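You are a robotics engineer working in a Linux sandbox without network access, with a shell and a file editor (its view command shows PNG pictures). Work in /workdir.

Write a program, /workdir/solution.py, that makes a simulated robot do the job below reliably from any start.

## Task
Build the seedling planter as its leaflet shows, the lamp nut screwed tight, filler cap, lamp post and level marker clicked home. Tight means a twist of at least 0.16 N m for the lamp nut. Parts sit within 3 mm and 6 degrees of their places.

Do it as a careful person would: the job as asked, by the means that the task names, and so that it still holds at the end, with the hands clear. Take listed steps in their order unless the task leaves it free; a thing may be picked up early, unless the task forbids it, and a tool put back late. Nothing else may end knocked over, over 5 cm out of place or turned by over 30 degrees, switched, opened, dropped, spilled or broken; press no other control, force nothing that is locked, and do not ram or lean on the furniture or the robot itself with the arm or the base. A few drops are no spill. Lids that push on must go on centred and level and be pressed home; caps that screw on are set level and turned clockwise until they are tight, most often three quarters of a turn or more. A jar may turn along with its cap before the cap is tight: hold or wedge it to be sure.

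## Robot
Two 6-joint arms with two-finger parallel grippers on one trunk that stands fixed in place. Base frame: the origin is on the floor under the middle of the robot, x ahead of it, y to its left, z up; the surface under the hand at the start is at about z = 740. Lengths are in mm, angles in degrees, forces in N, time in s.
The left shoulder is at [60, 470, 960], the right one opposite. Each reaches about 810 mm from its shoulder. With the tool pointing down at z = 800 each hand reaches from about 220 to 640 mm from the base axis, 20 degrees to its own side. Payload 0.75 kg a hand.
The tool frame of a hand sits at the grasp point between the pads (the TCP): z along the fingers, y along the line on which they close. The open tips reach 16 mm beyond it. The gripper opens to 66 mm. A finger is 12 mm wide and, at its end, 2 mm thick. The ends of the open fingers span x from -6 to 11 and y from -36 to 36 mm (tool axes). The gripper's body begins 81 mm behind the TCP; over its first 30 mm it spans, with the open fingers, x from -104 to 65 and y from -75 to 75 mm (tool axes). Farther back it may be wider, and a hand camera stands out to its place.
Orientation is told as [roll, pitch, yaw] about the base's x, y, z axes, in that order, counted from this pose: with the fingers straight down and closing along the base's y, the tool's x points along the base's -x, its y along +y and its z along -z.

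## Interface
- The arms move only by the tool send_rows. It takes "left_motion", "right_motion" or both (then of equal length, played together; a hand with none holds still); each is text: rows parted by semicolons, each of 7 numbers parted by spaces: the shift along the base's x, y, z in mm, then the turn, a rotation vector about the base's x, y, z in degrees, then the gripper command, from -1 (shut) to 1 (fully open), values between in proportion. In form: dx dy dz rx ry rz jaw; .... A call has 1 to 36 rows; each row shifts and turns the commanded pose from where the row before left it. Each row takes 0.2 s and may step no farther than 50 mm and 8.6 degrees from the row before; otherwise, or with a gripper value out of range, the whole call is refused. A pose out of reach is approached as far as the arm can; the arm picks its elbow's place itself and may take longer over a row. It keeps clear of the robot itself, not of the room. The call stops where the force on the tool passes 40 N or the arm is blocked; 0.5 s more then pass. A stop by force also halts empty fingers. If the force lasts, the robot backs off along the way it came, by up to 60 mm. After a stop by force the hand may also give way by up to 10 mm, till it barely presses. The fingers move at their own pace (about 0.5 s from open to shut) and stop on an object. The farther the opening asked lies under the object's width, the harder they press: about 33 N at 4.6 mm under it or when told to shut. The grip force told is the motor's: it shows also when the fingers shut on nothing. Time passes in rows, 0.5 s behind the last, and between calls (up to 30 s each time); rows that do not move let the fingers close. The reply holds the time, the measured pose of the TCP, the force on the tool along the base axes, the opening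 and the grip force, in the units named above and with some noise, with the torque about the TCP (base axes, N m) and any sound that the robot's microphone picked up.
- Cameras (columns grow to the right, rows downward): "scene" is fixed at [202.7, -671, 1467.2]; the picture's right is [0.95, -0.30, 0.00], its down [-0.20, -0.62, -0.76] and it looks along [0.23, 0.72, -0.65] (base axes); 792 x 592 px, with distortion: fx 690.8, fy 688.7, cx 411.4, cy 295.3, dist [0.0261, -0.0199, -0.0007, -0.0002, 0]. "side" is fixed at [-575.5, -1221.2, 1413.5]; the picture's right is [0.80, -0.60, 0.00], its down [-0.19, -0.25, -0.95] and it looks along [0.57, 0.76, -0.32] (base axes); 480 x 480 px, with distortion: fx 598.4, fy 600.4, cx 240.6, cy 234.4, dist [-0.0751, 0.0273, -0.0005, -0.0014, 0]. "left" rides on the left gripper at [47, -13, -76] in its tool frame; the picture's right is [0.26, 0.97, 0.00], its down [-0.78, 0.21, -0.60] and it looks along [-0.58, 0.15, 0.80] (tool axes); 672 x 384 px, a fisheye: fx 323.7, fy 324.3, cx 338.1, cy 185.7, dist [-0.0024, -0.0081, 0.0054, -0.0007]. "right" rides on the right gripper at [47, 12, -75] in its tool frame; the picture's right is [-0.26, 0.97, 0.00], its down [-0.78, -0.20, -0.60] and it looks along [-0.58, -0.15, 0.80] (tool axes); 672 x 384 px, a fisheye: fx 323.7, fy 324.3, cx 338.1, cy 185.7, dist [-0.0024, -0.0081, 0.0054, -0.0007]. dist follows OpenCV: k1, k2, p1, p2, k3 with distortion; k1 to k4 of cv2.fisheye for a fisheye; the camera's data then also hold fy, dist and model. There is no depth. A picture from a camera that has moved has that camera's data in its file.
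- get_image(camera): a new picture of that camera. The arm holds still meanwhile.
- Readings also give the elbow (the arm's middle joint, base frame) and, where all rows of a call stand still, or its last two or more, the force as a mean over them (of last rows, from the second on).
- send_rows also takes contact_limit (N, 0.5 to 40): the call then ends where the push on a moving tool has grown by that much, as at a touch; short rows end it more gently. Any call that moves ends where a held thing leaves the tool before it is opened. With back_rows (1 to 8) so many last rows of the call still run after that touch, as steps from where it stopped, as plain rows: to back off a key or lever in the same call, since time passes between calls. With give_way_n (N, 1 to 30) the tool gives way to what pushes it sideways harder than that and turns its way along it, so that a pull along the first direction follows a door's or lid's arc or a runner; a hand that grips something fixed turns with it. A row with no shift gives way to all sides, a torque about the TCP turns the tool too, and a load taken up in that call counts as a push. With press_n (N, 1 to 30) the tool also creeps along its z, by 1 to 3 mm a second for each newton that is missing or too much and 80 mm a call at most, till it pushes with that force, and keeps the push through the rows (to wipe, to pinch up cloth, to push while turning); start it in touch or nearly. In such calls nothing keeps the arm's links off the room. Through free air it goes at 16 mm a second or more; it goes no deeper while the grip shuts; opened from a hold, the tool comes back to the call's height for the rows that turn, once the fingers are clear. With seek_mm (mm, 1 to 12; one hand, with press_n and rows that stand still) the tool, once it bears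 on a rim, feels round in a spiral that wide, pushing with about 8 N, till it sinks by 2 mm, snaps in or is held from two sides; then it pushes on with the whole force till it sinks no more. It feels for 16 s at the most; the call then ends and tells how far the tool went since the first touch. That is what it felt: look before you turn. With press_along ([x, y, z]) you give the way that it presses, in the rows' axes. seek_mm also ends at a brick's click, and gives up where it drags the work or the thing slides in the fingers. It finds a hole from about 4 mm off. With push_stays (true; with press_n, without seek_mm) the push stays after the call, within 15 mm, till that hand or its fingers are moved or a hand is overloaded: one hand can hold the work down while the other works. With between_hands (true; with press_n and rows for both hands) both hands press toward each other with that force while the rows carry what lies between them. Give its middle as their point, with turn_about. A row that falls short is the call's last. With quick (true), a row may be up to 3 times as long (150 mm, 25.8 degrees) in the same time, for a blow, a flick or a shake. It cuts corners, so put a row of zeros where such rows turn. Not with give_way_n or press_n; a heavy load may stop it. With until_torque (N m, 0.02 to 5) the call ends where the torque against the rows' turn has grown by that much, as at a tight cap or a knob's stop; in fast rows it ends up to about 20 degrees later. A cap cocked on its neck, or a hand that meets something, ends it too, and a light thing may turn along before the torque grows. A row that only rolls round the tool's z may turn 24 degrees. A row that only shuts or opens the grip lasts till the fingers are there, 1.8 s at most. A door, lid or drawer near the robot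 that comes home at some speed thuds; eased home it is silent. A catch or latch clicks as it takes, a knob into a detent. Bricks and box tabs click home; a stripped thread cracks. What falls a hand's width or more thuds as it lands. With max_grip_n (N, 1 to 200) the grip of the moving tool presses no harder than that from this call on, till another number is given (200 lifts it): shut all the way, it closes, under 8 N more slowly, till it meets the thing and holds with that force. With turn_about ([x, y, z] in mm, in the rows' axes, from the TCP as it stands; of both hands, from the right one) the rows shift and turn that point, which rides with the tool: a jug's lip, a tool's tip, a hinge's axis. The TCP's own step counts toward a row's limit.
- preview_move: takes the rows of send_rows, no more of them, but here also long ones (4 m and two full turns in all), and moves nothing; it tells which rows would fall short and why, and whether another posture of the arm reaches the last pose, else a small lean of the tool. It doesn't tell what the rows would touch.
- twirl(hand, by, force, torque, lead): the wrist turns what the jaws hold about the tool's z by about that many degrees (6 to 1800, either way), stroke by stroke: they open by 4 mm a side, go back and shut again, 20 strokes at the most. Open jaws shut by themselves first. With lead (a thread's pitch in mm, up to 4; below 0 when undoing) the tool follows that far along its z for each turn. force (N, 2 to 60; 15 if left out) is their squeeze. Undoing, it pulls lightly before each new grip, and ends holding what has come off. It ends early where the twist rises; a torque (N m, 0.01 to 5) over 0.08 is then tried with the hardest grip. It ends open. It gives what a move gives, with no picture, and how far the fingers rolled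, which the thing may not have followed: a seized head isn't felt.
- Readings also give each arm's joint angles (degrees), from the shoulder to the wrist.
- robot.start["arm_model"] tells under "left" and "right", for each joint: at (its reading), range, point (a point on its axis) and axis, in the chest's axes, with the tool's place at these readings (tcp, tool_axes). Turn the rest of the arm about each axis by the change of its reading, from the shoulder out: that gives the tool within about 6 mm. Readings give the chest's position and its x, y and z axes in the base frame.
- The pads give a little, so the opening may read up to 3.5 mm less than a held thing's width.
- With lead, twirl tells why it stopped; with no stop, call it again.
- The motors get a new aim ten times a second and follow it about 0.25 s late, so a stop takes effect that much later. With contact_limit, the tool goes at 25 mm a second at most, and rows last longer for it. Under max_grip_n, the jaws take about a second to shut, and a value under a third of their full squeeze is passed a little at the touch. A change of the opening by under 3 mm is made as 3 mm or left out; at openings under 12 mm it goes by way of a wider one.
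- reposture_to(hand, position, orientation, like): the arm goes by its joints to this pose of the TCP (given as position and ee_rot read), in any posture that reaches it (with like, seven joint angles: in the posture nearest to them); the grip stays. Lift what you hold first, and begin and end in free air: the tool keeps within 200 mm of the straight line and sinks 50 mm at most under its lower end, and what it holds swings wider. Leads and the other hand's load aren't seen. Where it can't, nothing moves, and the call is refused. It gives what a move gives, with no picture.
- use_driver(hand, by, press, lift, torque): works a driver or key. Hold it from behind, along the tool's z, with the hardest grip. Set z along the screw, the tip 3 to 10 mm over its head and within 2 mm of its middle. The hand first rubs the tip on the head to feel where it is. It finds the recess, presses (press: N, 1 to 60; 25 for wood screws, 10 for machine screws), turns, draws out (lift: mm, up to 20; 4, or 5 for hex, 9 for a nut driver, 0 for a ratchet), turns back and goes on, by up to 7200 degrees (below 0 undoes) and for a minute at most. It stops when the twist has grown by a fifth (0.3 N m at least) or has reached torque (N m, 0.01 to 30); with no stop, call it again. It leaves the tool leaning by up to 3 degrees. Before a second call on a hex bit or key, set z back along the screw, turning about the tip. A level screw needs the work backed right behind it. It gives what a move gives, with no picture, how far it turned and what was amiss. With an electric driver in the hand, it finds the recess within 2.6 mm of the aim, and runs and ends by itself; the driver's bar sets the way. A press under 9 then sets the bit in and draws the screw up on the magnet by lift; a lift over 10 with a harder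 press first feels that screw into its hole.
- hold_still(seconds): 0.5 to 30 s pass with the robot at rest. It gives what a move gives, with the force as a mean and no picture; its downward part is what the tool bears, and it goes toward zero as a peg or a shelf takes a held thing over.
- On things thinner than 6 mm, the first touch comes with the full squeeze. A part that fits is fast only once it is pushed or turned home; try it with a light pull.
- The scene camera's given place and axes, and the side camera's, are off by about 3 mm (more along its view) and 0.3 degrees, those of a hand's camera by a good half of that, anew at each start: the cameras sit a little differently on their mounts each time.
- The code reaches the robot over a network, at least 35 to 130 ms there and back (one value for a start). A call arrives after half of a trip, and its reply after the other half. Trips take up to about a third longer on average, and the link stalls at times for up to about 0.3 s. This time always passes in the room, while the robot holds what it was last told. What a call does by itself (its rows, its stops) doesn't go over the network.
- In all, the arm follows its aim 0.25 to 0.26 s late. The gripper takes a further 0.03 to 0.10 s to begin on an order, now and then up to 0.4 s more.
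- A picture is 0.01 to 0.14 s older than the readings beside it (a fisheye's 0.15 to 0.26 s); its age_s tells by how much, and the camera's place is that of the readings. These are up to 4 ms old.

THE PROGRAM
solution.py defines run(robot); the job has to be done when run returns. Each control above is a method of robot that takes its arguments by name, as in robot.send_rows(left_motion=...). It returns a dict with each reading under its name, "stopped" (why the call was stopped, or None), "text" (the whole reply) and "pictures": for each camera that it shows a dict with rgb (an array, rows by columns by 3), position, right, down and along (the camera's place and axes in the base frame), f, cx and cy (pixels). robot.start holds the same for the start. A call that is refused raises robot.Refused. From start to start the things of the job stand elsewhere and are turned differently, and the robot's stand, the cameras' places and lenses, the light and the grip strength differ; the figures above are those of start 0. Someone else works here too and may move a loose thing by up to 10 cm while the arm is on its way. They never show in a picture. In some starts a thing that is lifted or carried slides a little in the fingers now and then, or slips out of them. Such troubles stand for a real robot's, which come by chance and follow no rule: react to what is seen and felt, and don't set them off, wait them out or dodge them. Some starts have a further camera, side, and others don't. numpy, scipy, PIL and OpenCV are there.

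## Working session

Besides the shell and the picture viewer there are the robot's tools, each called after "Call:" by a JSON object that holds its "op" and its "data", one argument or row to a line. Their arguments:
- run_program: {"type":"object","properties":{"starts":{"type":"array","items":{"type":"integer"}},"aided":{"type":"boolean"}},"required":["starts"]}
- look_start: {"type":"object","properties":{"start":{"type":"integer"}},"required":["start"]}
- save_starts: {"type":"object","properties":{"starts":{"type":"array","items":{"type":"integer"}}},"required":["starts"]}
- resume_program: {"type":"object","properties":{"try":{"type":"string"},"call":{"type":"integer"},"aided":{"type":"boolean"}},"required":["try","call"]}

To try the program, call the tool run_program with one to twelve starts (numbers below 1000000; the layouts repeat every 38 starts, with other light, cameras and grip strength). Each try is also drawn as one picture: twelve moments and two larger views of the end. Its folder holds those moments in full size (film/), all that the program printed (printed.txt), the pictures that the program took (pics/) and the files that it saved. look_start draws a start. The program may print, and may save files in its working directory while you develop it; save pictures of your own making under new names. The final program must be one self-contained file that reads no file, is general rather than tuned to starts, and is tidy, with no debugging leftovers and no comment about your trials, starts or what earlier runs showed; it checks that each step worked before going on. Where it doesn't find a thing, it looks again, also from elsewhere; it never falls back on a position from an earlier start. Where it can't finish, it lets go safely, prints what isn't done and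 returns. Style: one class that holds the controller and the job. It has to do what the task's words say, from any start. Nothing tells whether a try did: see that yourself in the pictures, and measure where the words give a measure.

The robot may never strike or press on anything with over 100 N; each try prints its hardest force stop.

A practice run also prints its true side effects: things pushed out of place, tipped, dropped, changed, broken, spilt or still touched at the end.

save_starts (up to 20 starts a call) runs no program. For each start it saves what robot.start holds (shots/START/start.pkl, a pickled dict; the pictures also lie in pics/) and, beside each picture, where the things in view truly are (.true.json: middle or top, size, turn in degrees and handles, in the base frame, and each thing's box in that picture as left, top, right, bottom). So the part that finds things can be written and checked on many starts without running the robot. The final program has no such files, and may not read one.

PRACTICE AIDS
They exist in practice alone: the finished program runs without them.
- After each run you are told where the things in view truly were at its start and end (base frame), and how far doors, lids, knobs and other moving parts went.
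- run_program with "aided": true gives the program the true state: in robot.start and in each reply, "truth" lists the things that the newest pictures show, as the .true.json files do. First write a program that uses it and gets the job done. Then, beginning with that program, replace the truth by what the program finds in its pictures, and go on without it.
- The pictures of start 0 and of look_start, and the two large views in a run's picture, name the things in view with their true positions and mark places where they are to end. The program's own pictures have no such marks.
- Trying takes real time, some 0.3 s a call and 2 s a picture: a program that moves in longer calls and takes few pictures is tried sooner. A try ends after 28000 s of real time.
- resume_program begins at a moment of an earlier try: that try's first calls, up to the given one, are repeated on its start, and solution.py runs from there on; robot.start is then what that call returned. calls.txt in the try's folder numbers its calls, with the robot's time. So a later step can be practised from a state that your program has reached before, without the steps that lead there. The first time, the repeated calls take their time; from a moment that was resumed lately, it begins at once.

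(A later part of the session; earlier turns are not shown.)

View /workdir/v/a.png

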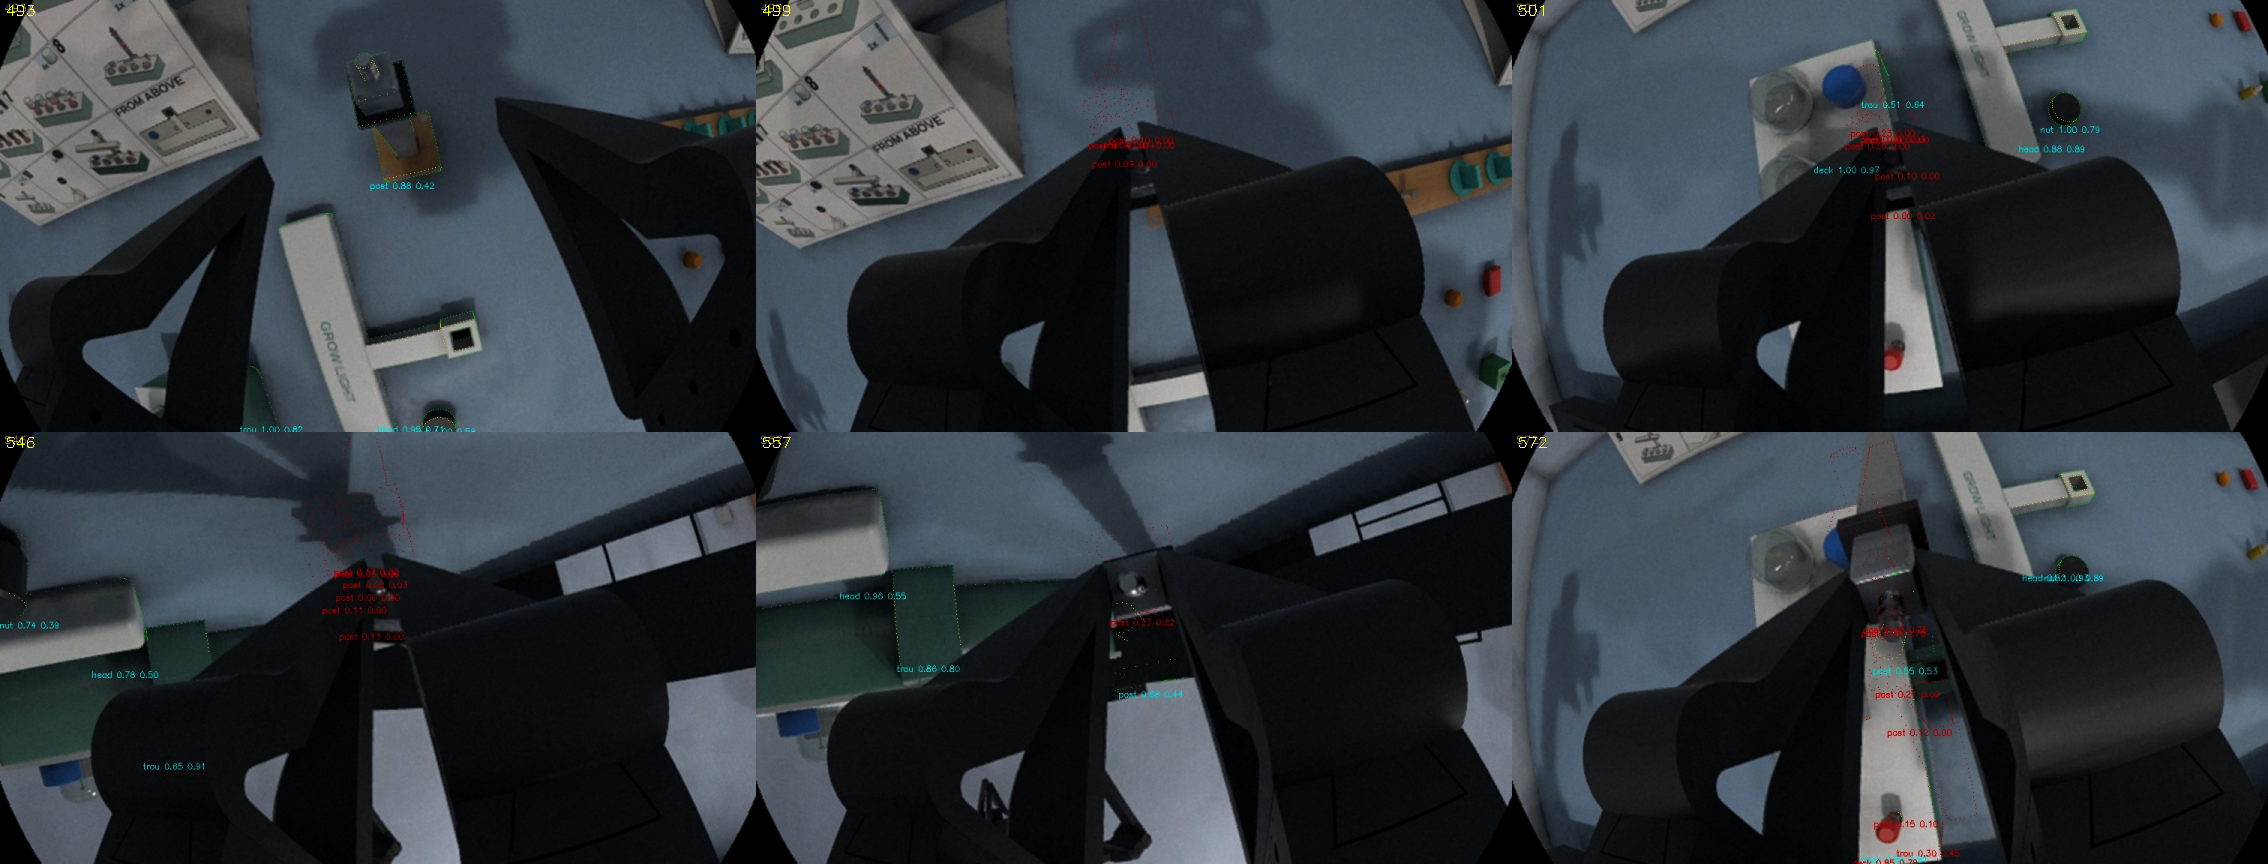

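```bash
cd /workdir && wc -l src/*.py && cat src/1_geo.py src/2_eye.py
```

```text
  248 src/1_geo.py
  280 src/2_eye.py
  226 src/3_models.py
  384 src/4_class.py
  161 src/5_plan.py
  466 src/6_job.py
 1765 total
"""Builds the seedling planter with two soft arms and their hand cameras.

Models of the parts are fitted to the edges in the hand cameras' pictures. One Kalman filter holds the
parts' poses and the errors of the arms' readings. The arms are driven in joint space, ahead of their
friction. Lengths are in mm; angles are in radians, but yaw and tilt are in degrees.
"""
import itertools
import math
from types import SimpleNamespace as Bag

import cv2
import numpy as np
from scipy.linalg import block_diag
from scipy.spatial.transform import Rotation

TABLE = 740.0
DEGREE = math.pi / 180
UP = np.array([0.0, 0.0, 1.0])
QUADRANTS = np.array([(-1, -1), (-1, 1), (1, -1), (1, 1)])


# ---------------------------------------------------------------- poses

def skew(v):
    return np.array([[0, -v[2], v[1]], [v[2], 0, -v[0]], [-v[1], v[0], 0]])


def turn(v):
    """Rotation matrix of a rotation vector."""
    return cv2.Rodrigues(np.array(v, float))[0]


def frame(p=(0, 0, 0), R=None):
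    T = np.eye(4)
    T[:3, 3] = p
    if R is not None:
        T[:3, :3] = R
    return T


def upright(x, y, z=TABLE, yaw=0.0):
    return frame((x, y, z), turn((0, 0, yaw * DEGREE)))


def nudge(v):
    """The pose of a shift and a rotation vector."""
    return frame(v[:3], turn(v[3:]))


def inverse(T):
    return frame(-T[:3, :3].T @ T[:3, 3], T[:3, :3].T)


def difference(A, B):
    """The nudge that leads from pose A to pose B, in A's axes."""
    T = inverse(A) @ B
    return np.r_[T[:3, 3], Rotation.from_matrix(T[:3, :3]).as_rotvec()]


def adjoint(T):
    """Carries a small nudge from T's frame to its parent's."""
    A = np.zeros((6, 6))
    A[:3, :3] = A[3:, 3:] = T[:3, :3]
    A[:3, 3:] = skew(T[:3, 3]) @ T[:3, :3]
    return A


def apply(T, P):
    return np.asarray(P, float) @ T[:3, :3].T + T[:3, 3]


def norm(v):
    return np.linalg.norm(v, axis=-1)


def unit(v):
    return v / (norm(v)[..., None] + 1e-12)


def yaw_of(T):
    return math.atan2(T[1, 0], T[0, 0]) / DEGREE


def lean_of(T):
    """The angle between a pose's z and its parent's, in degrees."""
    return math.acos(np.clip(T[2, 2], -1, 1)) / DEGREE


def wrap(angle, period=360.0):
    return (angle + period / 2) % period - period / 2


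def pointing(yaw, tilt):
    """The tool's orientation, its fingers swung from straight down toward yaw by tilt."""
    return frame(R=turn((0, 0, yaw * DEGREE)) @ turn((0, (180 - tilt) * DEGREE, 0)))


# ---------------------------------------------------------------- shapes

# Per colour: log brightness, log red/blue and log greenness, each against the table top; then their spreads.
COLOURS = ['table', 'white', 'black', 'brown', 'blue', 'red', 'green', 'clear', 'wood', 'steel']
TINTS = np.array([(-0.1, 0, 0), (0.25, 0.24, -0.015), (-1.15, 0.08, -0.01), (-0.8, 0.6, -0.01), (-0.4, -0.85, 0.07),
                  (-0.4, 1.25, -0.45), (-0.3, -0.03, 0.19), (-0.05, 0.11, 0.012), (-0.2, 0.9, 0.05),
                  (-0.15, 0.08, -0.01)])
SPREADS = np.array([(0.3, 0.032, 0.018), (0.3, 0.05, 0.022), (0.35, 0.09, 0.05), (0.35, 0.15, 0.045), (0.35, 0.3, 0.08),
                    (0.4, 0.35, 0.2), (0.4, 0.08, 0.07), (0.25, 0.035, 0.02), (0.35, 0.2, 0.06), (0.3, 0.04, 0.02)])
STEEL = COLOURS.index('steel')
TO_TINT = np.array([(1 / 3, 1 / 3, 1 / 3), (1, 0, -1), (-0.5, 1, -0.5)], np.float32)


def lathe(colour, profile, at=(0, 0), core=(0, 0)):
    """A body, or with colour None a hollow: a rising profile of (radius, height, bevel) swept round a rectangle."""
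    profile = np.array([(*row, 0)[:3] for row in profile], float)
    at, core = np.array(at, float), np.array(core, float)
    half = core + profile[:, 0].max()
    return Bag(colour=colour, profile=profile, at=at, core=core,
               lo=np.r_[at - half, profile[0, 1]], hi=np.r_[at + half, profile[-1, 1]])


def rod(colour, radius, z, at=(0, 0), bevel=0.0):
    return lathe(colour, [(radius, z[0]), (radius, z[1], bevel)], at)


def block(colour, half, z, at=(0, 0), bevel=0.0):
    corner = max(bevel, 0.2)
    return lathe(colour, [(corner, z[0], bevel), (corner, z[1], bevel)], at, np.subtract(half, corner))


def filled(parts, P):
    """For each point the number (from 1) of the part that it lies in, else 0."""
    out = np.zeros(P.shape[:-1], int)
    x, y, z = P[..., 0], P[..., 1], P[..., 2]
    for i, part in enumerate(parts):
        lo, hi = part.lo, part.hi
        hit = (z > lo[2]) & (z < hi[2]) & (x > lo[0]) & (x < hi[0]) & (y > lo[1]) & (y < hi[1])
        off = np.maximum(abs(np.c_[x[hit], y[hit]] - part.at) - part.core, 0)
        hit[hit] = np.hypot(*off.T) < np.interp(z[hit], part.profile[:, 1], part.profile[:, 0])
        out[hit] = i + 1 if part.colour else 0
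    return out


def distance(parts, P):
    """About how far each point lies outside the parts; hollows are open upward."""
    out = np.full(len(P), np.inf)
    for part in parts:
        off = abs(P[:, :2] - part.at) - part.core
        side = np.hypot(*np.maximum(off, 0).T) + np.minimum(off.max(1), 0) - part.profile[:, 0].max()
        below = part.lo[2] - P[:, 2]
        if part.colour:
            end = np.maximum(below, P[:, 2] - part.hi[2])
            out = np.minimum(out, np.hypot(np.maximum(side, 0), np.maximum(end, 0)) + np.clip(side, end, None).clip(None, 0))
        else:
            out = np.maximum(out, -np.maximum(side, below))
    return out


def ring(part, radius):
    """Points round a part at that radius from its core, and their outward directions."""
    t = np.linspace(0, 2 * np.pi, int(np.clip(radius * 4.5, 20, 44)) * (radius > 2.5), endpoint=False) + 0.05
    out = [np.c_[np.cos(t), np.sin(t)]]
    points = [np.sign(out[0]) * part.core]
    for a, b in ((0, 1), (1, 0)):
        n = int(min(part.core[b] / 1.2, 12 + part.core[b] / 5))
        along = np.outer((np.arange(n) * 2 + 1 - n) / max(n, 1), np.eye(2)[b] * part.core)
        for side in (-1, 1):
            out.append(np.tile(np.eye(2)[a] * side, (n, 1)))
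            points.append(out[-1] * part.core + along)
    out = np.vstack(out)
    return part.at + np.vstack(points) + radius * out, out


def shape(*parts, bulk=()):
    """A thing's model: its parts, those of their edges that lie on its surface, and their flanks; bulk is only kept clear of."""
    edges, flanks = [], []
    for i, part in enumerate(parts):
        rz = part.profile[:, :2]
        steps = np.diff(np.vstack([[-1, rz[0, 1]], rz, [-1, rz[-1, 1]]]), axis=0)
        faces = unit(np.c_[steps[:, 1], -steps[:, 0]])
        for k, (radius, z, bevel) in enumerate(part.profile):
            P, out = ring(part, radius)
            one = np.ones((len(P), 1))
            if faces[k] @ faces[k + 1] < 0.9:
                edges.append(np.c_[P, z * one, out * faces[k, 0], one * faces[k, 1],
                                   out * faces[k + 1, 0], one * faces[k + 1, 1], bevel * one])
            if k and part.colour and steps[k, 1] > 4:
                free = rz[k - 1, 1] + part.profile[k - 1, 2], z - bevel
                n = int(min((free[1] - free[0]) / 2.2, 30)) + 1
                for height in np.linspace(*free, 2 * n + 1)[1::2]:
                    for corner in np.unique(QUADRANTS * np.sign(part.core), axis=0):
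                        flanks.append([*(part.at + corner * part.core), np.interp(height, rz[:, 1], rz[:, 0]), height,
                                       *faces[k], *corner, i])
    E = np.vstack(edges)
    around = QUADRANTS[:, :1] * E[:, None, 3:6] + QUADRANTS[:, 1:] * E[:, None, 6:9]
    inside = filled(parts, E[:, None, :3] + 0.3 * around)
    colours = np.array([0] + [COLOURS.index(p.colour or 'table') for p in parts])
    count = (inside > 0).sum(1)
    seam = (count == 3) & np.array([len(set(c)) > 2 for c in colours[inside]])
    keep = (count == 1) | seam
    E, inside, seam = E[keep], inside[keep], seam[keep]
    signs = np.where(seam[:, None], QUADRANTS[inside.argmin(1)], -QUADRANTS[inside.argmax(1)])
    lo, hi = np.min([p.lo for p in parts], 0), np.max([p.hi for p in parts], 0)
    return Bag(parts=parts, solids=(*parts, *bulk), colours=colours, lo=lo, hi=hi, middle=(lo + hi) / 2, size=norm(hi - lo) / 2,
               P=E[:, :3], n1=E[:, 3:6] * signs[:, :1], n2=E[:, 6:9] * signs[:, 1:], bevel=E[:, 9] * ~seam, seam=seam,
               part=inside.max(1), flanks=np.tile(flanks, (2, 1)))


def obstacle(model, pose):
    return model, inverse(pose), apply(pose, model.middle)


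def contour(model, eye):
    """The model's edges as seen from eye (in its own frame), hidden ones included."""
    view = unit(eye - model.P)
    a, b = (model.n1 * view).sum(1), (model.n2 * view).sum(1)
    outline = (a * b < 0) & ~model.seam
    across = unit(np.cross(np.cross(model.n1, model.n2), view))
    middle = unit(model.n1 + model.n2)
    across *= np.where((across * middle).sum(1) < 0, -1, 1)[:, None]
    bulge = np.where(outline[:, None], across, middle)
    P = model.P + model.bevel[:, None] * (bulge - model.n1 - model.n2)
    x, y, r, z, nr, nz, cx, cy, part = model.flanks.T
    cos = (r + nz / nr * (z - eye[2])) / (np.hypot(eye[0] - x, eye[1] - y) + 1e-6)
    t = np.arctan2(eye[1] - y, eye[0] - x) + np.arccos(np.clip(cos, -1, 1)) * np.repeat([-1, 1], len(x) // 2)
    c, s = np.cos(t), np.sin(t)
    normal = np.c_[nr * c, nr * s, nz]
    crease = (np.minimum(a, b) > 0.06) & (model.bevel < 1.6)
    return Bag(P=np.vstack([P, np.c_[x + r * c, y + r * s, z]]), across=np.vstack([across, normal]),
               lift=np.vstack([0.6 * bulge + 0.5 * model.bevel[:, None] * middle, 0.6 * normal]),
               outline=np.r_[outline, np.ones(len(x), bool)], part=np.r_[model.part, part.astype(int) + 1],
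               seen=np.r_[outline | crease, (abs(cos) < 0.97) & (c * cx >= 0) & (s * cy >= 0)])


def pierced(model, A, B):
    """For the lines from the points A to B: the first part of the model that each meets (from 1), else 0."""
    d = B - A + 1e-9
    t0, t1 = (model.lo - A) / d, (model.hi - A) / d
    near = np.clip(np.minimum(t0, t1).max(1), 0, 1)
    far = np.clip(np.maximum(t0, t1).min(1), 0, 1)
    hit = np.flatnonzero(far > near)
    out = np.zeros(len(A), int)
    if len(hit):
        n = int(np.clip(model.size, 20, 56))
        t = near[hit, None] + (far - near)[hit, None] * ((np.arange(n) + 0.5) / n) ** 1.3
        inside = filled(model.parts, A[hit, None] + t[..., None] * d[hit, None])
        out[hit] = inside[np.arange(len(hit)), (inside > 0).argmax(1)]
    return out


# ---------------------------------------------------------------- pictures
< truncated lines 278-297 >
...* (k[1] + t2 * (k[2] + t2 * k[3]))))
    return P[..., :2] * (bent / r)[..., None] * pic.focal + pic.centre


def rays(pic, uv):
    """Unit rays of pixels, in the camera's frame."""
    m = (uv - pic.centre) / pic.focal
    for _ in range(3):
        t = norm(m)[:, None] + 1e-9
        P = np.c_[m * np.sin(t) / t, np.cos(t)]
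        m = m + (uv - project(pic, P)) / pic.focal
    return P


def pixels(pic, uv):
    """Rows and columns of the nearest pixels."""
    height, width = pic.free.shape
    return (uv[..., 1] + 0.5).astype(int).clip(0, height - 1), (uv[..., 0] + 0.5).astype(int).clip(0, width - 1)


def picture(data, mount, gap):
    """A hand camera's reply, with the pixels that neither the fingers nor the lens's rim hide."""
    rgb = np.asarray(data['rgb']) + np.float32(3)
    pic = Bag(rgb=rgb, focal=np.array([data['f'], data['fy']]), centre=np.array([data['cx'], data['cy']]),
              dist=np.array(data['dist']))
    rows, columns = np.indices(rgb.shape[:2])
    mask = (np.hypot(columns - pic.centre[0], rows - pic.centre[1]) > 345).astype(np.uint8)
    mask[[0, -1]] = mask[:, [0, -1]] = 1
    t = np.linspace(0, 1, 7)[:, None, None, None]
    for side in (1, -1):
        for hull in FINGER_HULLS:
            P = apply(inverse(mount), (hull + [0, gap / 2, 0]) * [1, side, 1])
            lines = project(pic, P[:, None] + t * (P - P[:, None])).round().astype(np.int32)
            for a, b, c in itertools.combinations(range(len(P)), 3):
                cv2.fillPoly(mask, [np.vstack([lines[:, a, b], lines[:, b, c], lines[:, c, a]])], 1)
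    pic.free = cv2.dilate(mask, np.ones((7, 7), np.uint8)) == 0
    return pic


def table_colour(pic, about, reach):
    """Log brightness, redness and greenness of the lit table top, sought within reach of about; None if little is seen."""
    tint = np.log(cv2.GaussianBlur(pic.rgb, (0, 0), 1.5)[pic.free][::3]) @ TO_TINT.T
    tint = tint[(abs(tint[:, 1] - about[1]) < reach) & (abs(tint[:, 2] - about[2]) < 0.06) & (tint[:, 0] > 3.9)]
    if len(tint) < 2500:
        return None
    counts, bins = np.histogram(tint[:, 1], 45, (-0.55, -0.1))
    tint = tint[abs(tint[:, 1] - bins[np.convolve(counts, np.ones(5), 'same').argmax()] - 0.005) < 0.04]
    return np.median(tint[tint[:, 0] >= np.median(tint[:, 0])], 0) if len(tint) else None


def develop(pic, table):
    """Adds the picture's colours, balanced on the table top, and each pixel's chance of being each colour."""
    rgb = pic.rgb / np.float32(np.exp(np.linalg.solve(TO_TINT, table)))
    pic.linear = cv2.GaussianBlur(rgb, (0, 0), 0.7) @ TO_TINT.T
    tint = cv2.split(np.log(cv2.GaussianBlur(rgb, (0, 0), 1.1)) @ TO_TINT.T)
    odds = np.zeros((len(COLOURS), *pic.free.shape), np.float32)
    for i in range(STEEL):
        miss = sum(((layer - float(m)) / float(s)) ** 2 for layer, m, s in zip(tint, TINTS[i], SPREADS[i]))
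        odds[i] = 1 / float(SPREADS[i].prod()) / np.square(np.square(1 + miss / 10) * (1 + miss / 10))
    pic.chance = odds / (odds.sum(0) + 0.5)
    pic.chance[STEEL] = pic.chance[COLOURS.index('white')] + pic.chance[COLOURS.index('clear')]


def visible_edges(pic, model, pose, others=()):
    """The seen edges of a model at pose (camera's frame) and the colours on both sides; others are (model, pose)."""
    eye = inverse(pose)[:3, 3]
    c = contour(model, eye)
    uv = project(pic, apply(pose, c.P))
    start = c.P + c.lift
    bare = np.flatnonzero(c.seen)
    bare = bare[pierced(model, start[bare], eye) == 0]
    i = bare[pic.free[pixels(pic, uv[bare])]]
    end = start + 300 * unit(c.P - eye)
    behind = np.zeros(len(start), int)
    for other, place in others:
        there = inverse(place) @ pose
        i = i[pierced(other, apply(there, start[i]), apply(there, eye)) == 0]
        hit = other.colours[pierced(other, apply(there, start[i]), apply(there, end[i]))]
        behind[i] = np.where(hit > 0, hit, behind[i])
    hit = model.colours[pierced(model, start[i], end[i])]
    inner, outer = model.colours[c.part[i]], np.where(hit > 0, hit, behind[i])
    return placed(pic, pose, Bag(P=c.P[i], across=c.across[i], inner=inner, outer=outer, outline=c.outline[i],
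                                 border=c.outline[i] & (inner != outer), share=len(i) / max(len(bare), 1)))


def placed(pic, pose, edges):
    """Gives edges their pixels and normals at pose, and how far each moves along its normal with a nudge of the pose."""
    P, across = apply(pose, edges.P), edges.across @ pose[:3, :3].T
    edges.uv = project(pic, P)
    slope = (project(pic, P[:, None] + 0.01 * np.eye(3)) - edges.uv[:, None]) / 0.01
    along = np.einsum('nij,ni->nj', slope, np.cross(across, P))
    normal = unit(np.c_[-along[:, 1], along[:, 0]])
    edges.normal = normal * np.sign(np.einsum('nij,ni,nj->n', slope, across, normal))[:, None]
    moves = np.einsum('nij,nj->ni', slope, edges.normal) @ pose[:3, :3]
    edges.moves = np.c_[moves, np.cross(edges.P, moves)]
    return edges


def find_edges(pic, edges, reach):
    """How far along its normal each edge truly lies (pixels), and how clear it is (0 to 1)."""
    steps = np.arange(-reach - 1.5, reach + 1.6, 0.5)
    side = np.c_[-edges.normal[:, 1], edges.normal[:, 0]][:, None]
    spots = edges.uv[:, None] + steps[:, None] * edges.normal[:, None]
    line = sum(cv2.remap(pic.linear, (spots + k * side).astype(np.float32), None, cv2.INTER_LINEAR,
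                         borderMode=cv2.BORDER_REPLICATE) for k in (-1.2, 0, 1.2)) / 3
    drop = line[:, :-4] - line[:, 4:]
    light = np.exp(TINTS[:, :1])
    colours = np.c_[light, light * TINTS[:, 1:]]
    key = unit((colours[edges.inner] - colours[edges.outer]) * [0.12, 0.6, 1]) * [0.3, 0.8, 1]
    plain = ~edges.border | (edges.inner == STEEL)
    # Among other parts the shade washes colours out, so there the step in brightness counts by itself too.
    shaded = 0.2 * drop[..., 0] * np.sign(key[:, :1]) * (edges.outer[:, None] > 0)
    strength = np.where(plain[:, None], 0.25 * abs(drop[..., 0]), np.maximum((drop * key[:, None]).sum(2), shaded))
    a, b, c = strength[:, :-2], strength[:, 1:-1], strength[:, 2:]
    score = ((b >= a) & (b > c)) * np.clip(b, 0, 0.06) * np.exp(-0.5 * (steps[3:-3] / (0.6 * reach)) ** 2)
    rows, best = np.arange(len(score)), score.argmax(1)
    a, b, c = a[rows, best], b[rows, best], c[rows, best]
    offset = steps[3:-3][best] + 0.25 * np.clip((a - c) / (a - 2 * b + c - 1e-9), -1, 1)
    return offset, (score[rows, best] > 0) * np.clip((b - 0.008) / 0.04, 0, 1) * np.where(plain, 0.5, 1)


def contrast(pic, edges, chosen, shifts, depth):
    """For each shift (pixels): how well the chosen edges part their own colour from the rest, from -1 to 1."""
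    i = np.flatnonzero(chosen & (edges.inner != STEEL))
    i = i[::len(i) // 90 + 1]
    inside, outside = (pixels(pic, edges.uv[i] + shifts[:, None] + k * depth * edges.normal[i]) for k in (-1, 1))
    step = pic.chance[(edges.inner[i], *inside)] - pic.chance[(edges.inner[i], *outside)]
    return (step * pic.free[inside] * pic.free[outside]).sum(1) / max(len(i), 1)


def fit(pic, model, pose, spread, others=()):
    """Fits a model to the picture from pose (camera's frame), whose nudge has the covariance spread.

    Gives the pose found, what the picture alone tells about a nudge of it, and how well it fits; None if out of view.
    """
    edges = visible_edges(pic, model, pose, others)
    if edges.border.sum() < 10:
        return None
    doubt = 3 * np.sqrt(((edges.moves @ spread) * edges.moves).sum(1).max())
    move = np.zeros(6)
    if doubt > 4:
        steps = np.linspace(-1, 1, 2 * int(min(doubt, 18)) + 1) * min(doubt, 70)
        shifts = np.stack(np.meshgrid(steps, steps), -1).reshape(-1, 2)
        score = contrast(pic, edges, edges.border, shifts, 1 + steps[1] - steps[0]) - 0.15 * (norm(shifts) / doubt) ** 2
        weighted = edges.moves.T * 5 / len(edges.P)
        move = spread @ np.linalg.solve(np.eye(6) + weighted @ edges.moves @ spread,
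                                        weighted @ edges.normal @ shifts[score.argmax()])
    first = min(doubt, 4 + 40 * model.size / norm(apply(pose, model.middle)), 14)
    for k, reach in enumerate([r for r in (14, 10, 7, 5) if r <= first] + [4, 3, 2, 2]):
        found = pose @ nudge(move)
        if doubt > 4 and (k == 0 or reach == 3):
            edges = visible_edges(pic, model, found, others)
            if edges.border.sum() < 10:
                return None
        offset, clear = find_edges(pic, placed(pic, found, edges), reach)
        weight = clear / (1 + (3 * offset / reach) ** 2) ** 2 / max(0.5, reach / 3) ** 2
        # The last column lets the whole outline swell, as blur and errors of the model make it seem to.
        swell = edges.outline * (0.25 + 0.1 * norm(edges.moves[:, :3]))
        moves = np.c_[edges.moves, swell]
        sums = (moves.T * weight) @ np.c_[moves, offset]
        sums = sums[:6] - np.outer(sums[:6, 6], sums[6]) / (sums[6, 6] + 1)
        weights, pull = sums[:, :6], sums[:, 7]
        move = spread @ np.linalg.solve(np.eye(6) + weights @ spread, pull + weights @ move)
    close = (abs(offset) < 0.8 + 0.25 * norm(edges.moves[:, :3])) & (clear > 0.1)
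    # Borders in the shade of other parts may not show, so those against the table can vouch for the fit alone.
    score, support, parting = max((close[chosen].mean() + max(parting, 0) / 2, close[chosen].mean(), parting)
                                  for chosen in (edges.border, edges.border & (edges.outer == 0))
                                  if chosen.sum() >= min(20, edges.border.sum())
                                  for parting in contrast(pic, edges, chosen, np.zeros((1, 2)), 2.5))
    return Bag(pose=found, weights=weights, pull=pull, edges=edges, count=edges.border.sum(), share=edges.share,
               support=support, contrast=parting, score=score)


def fit_mount(pic, mount, gap):
    """The camera's true pose on the tool, from the open fingers' edges in its picture."""
    P = np.vstack([np.linspace(a, b, n) for a, b, n in FINGER_EDGES])
    along = np.vstack([np.tile(np.subtract(b, a), (n, 1)) for a, b, n in FINGER_EDGES])
    P, along, out = (np.vstack([v, v * [1, -1, 1]]) for v in (P + [0, gap / 2, 0], along, P - [4, 2, 0]))
    across = np.cross(along, P - mount[:3, 3])
    black = np.full(len(P), COLOURS.index('black'))
    edges = Bag(P=P, across=unit(across * (across * out).sum(1)[:, None]), inner=black, outer=0 * black, border=black > 0)
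    prior = np.diag(np.array([1.5, 1.5, 1.8, 0.002, 0.002, 0.002]) ** -2.0)
    move = np.zeros(6)
    for reach in (16, 14, 10, 6, 4, 3, 2, 2):
        found = mount @ nudge(move)
        offset, clear = find_edges(pic, placed(pic, inverse(found), edges), reach)
        moves = -edges.moves @ adjoint(found)
        weighted = moves.T * clear / (1 + (2 * offset / reach) ** 2) ** 2 / max(0.7, reach / 4) ** 2
        move = move + np.linalg.solve(weighted @ moves + prior, weighted @ offset - prior @ move)
    return mount @ nudge(move)


def silhouette(pic, model, pose):
    """About the pixels that a model covers at pose (camera's frame), with a margin."""
    covered, uv = np.zeros(pic.free.shape, np.uint8), project(pic, apply(pose, model.P)).astype(np.int32)
    for part in np.unique(model.part):
        cv2.fillConvexPoly(covered, cv2.convexHull(uv[model.part == part]), 1)
    return cv2.dilate(covered, np.ones((5, 5), np.uint8)) > 0


def grain(pic):
    """The direction of the edge at each pixel, as a doubled angle, so that it is the same in any light."""
    level = np.log(cv2.GaussianBlur(pic.rgb, (0, 0), 1.2) + np.float32(8))
    slope = cv2.Sobel(level, -1, 1, 0) + 1j * cv2.Sobel(level, -1, 0, 1)
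    doubled = (slope * slope).sum(2) / ((abs(slope) ** 2).sum(2) + 0.15)
    return np.dstack([doubled.real, doubled.imag]).astype(np.float32)


def unmoved(before, now):
    """Whether a patch of an earlier picture's grain fits the present grain best where it was."""
    fits = cv2.matchTemplate(np.pad(now, ((12, 12), (12, 12), (0, 0))), before, cv2.TM_CCORR)
    return fits[11:14, 11:14].max() >= max(fits.max(), 0.35 * (before ** 2).sum())


def patches(pic, camera, chance, height, cell, swell):
    """The likely pixels, cast onto a level plane: the middles of the cells of each connected patch."""
    rows, columns = np.nonzero(cv2.blur(chance, (3, 3))[::2, ::2] > 0.55)
    sight = rays(pic, 2.0 * np.c_[columns, rows]) @ camera[:3, :3].T
    sight = sight[sight[:, 2] < -0.3]
    spots = camera[:2, 3] + sight[:, :2] * ((height - camera[2, 3]) / sight[:, 2:])
    grid = np.zeros((np.ptp(WORK_AREA, axis=0) // cell + 1).astype(int), np.uint8)
    grid[tuple(((spots[within(spots, WORK_AREA)] - WORK_AREA[0]) // cell).astype(int).T)] = 1
    count, labels = cv2.connectedComponents(cv2.dilate(grid, np.ones((2 * swell + 1,) * 2, np.uint8)))
    return [(np.argwhere(labels == k) + 0.5) * cell + WORK_AREA[0] for k in range(1, count)
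            if 0.15 < grid[labels == k].sum() / 100]


def guesses(pic, camera, model, rests, unknown):
    """Poses on the table, the likeliest first, at which the model's outline would bound its colours among unknown."""
    body = model.parts[0]
    seed, size = (body.lo + body.hi) / 2, norm(body.hi - body.lo) / 2
    cell = np.clip(min(size / 10, (body.hi - body.lo)[0] / 4), 2, 9)
    own = pic.chance[np.unique(model.colours)[1:]].sum(0)
    found = []
    for spots in patches(pic, camera, pic.chance[model.colours[1]] * unknown, apply(rests[0], seed)[2], cell, 2):
        spots = spots[::len(spots) // 900 + 1]
        for rest in rests:
            shifts = np.c_[spots - apply(rest, seed)[:2], np.zeros(len(spots))]
            eye = apply(inverse(rest), camera[:3, 3] - np.median(shifts, 0))
            c = contour(model, eye)
            i = np.flatnonzero(c.outline & c.seen & ((model.colours[c.part] != STEEL) | (c.part == 1)))
            i = i[::len(i) // 90 + 1]
            start, sight = c.P[i] + c.lift[i], 300 * unit(c.P[i] - eye)
            i = i[pierced(model, start, start - sight) + pierced(model, start, start + sight) == 0]
            inside, outside = (pixels(pic, project(pic, apply(inverse(camera), shifts[:, None] + apply(rest, P))))
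                               for P in (c.P[i] - cell * c.across[i], c.P[i] + cell * c.across[i]))
            step = np.where(pic.free[inside] & pic.free[outside], own[inside] * unknown[inside] - own[outside], 0.15)
            score = step.sum(1) / max(len(i), 1)
            found += [(score[k], frame(shifts[k]) @ rest) for k in np.argsort(-score)[:40] if score[k] > 0.3]
    poses = []
    for _, pose in sorted(found, key=lambda entry: -entry[0]):
        if all(norm(apply(pose, seed) - apply(p, seed)) > size or np.trace(p[:3, :3].T @ pose[:3, :3]) < 0.9 for p in poses):
            poses.append(pose)
    return poses[:6]


def within(P, area):
    return ((P[..., :2] > area[0]) & (P[..., :2] < area[1])).all(-1)
```

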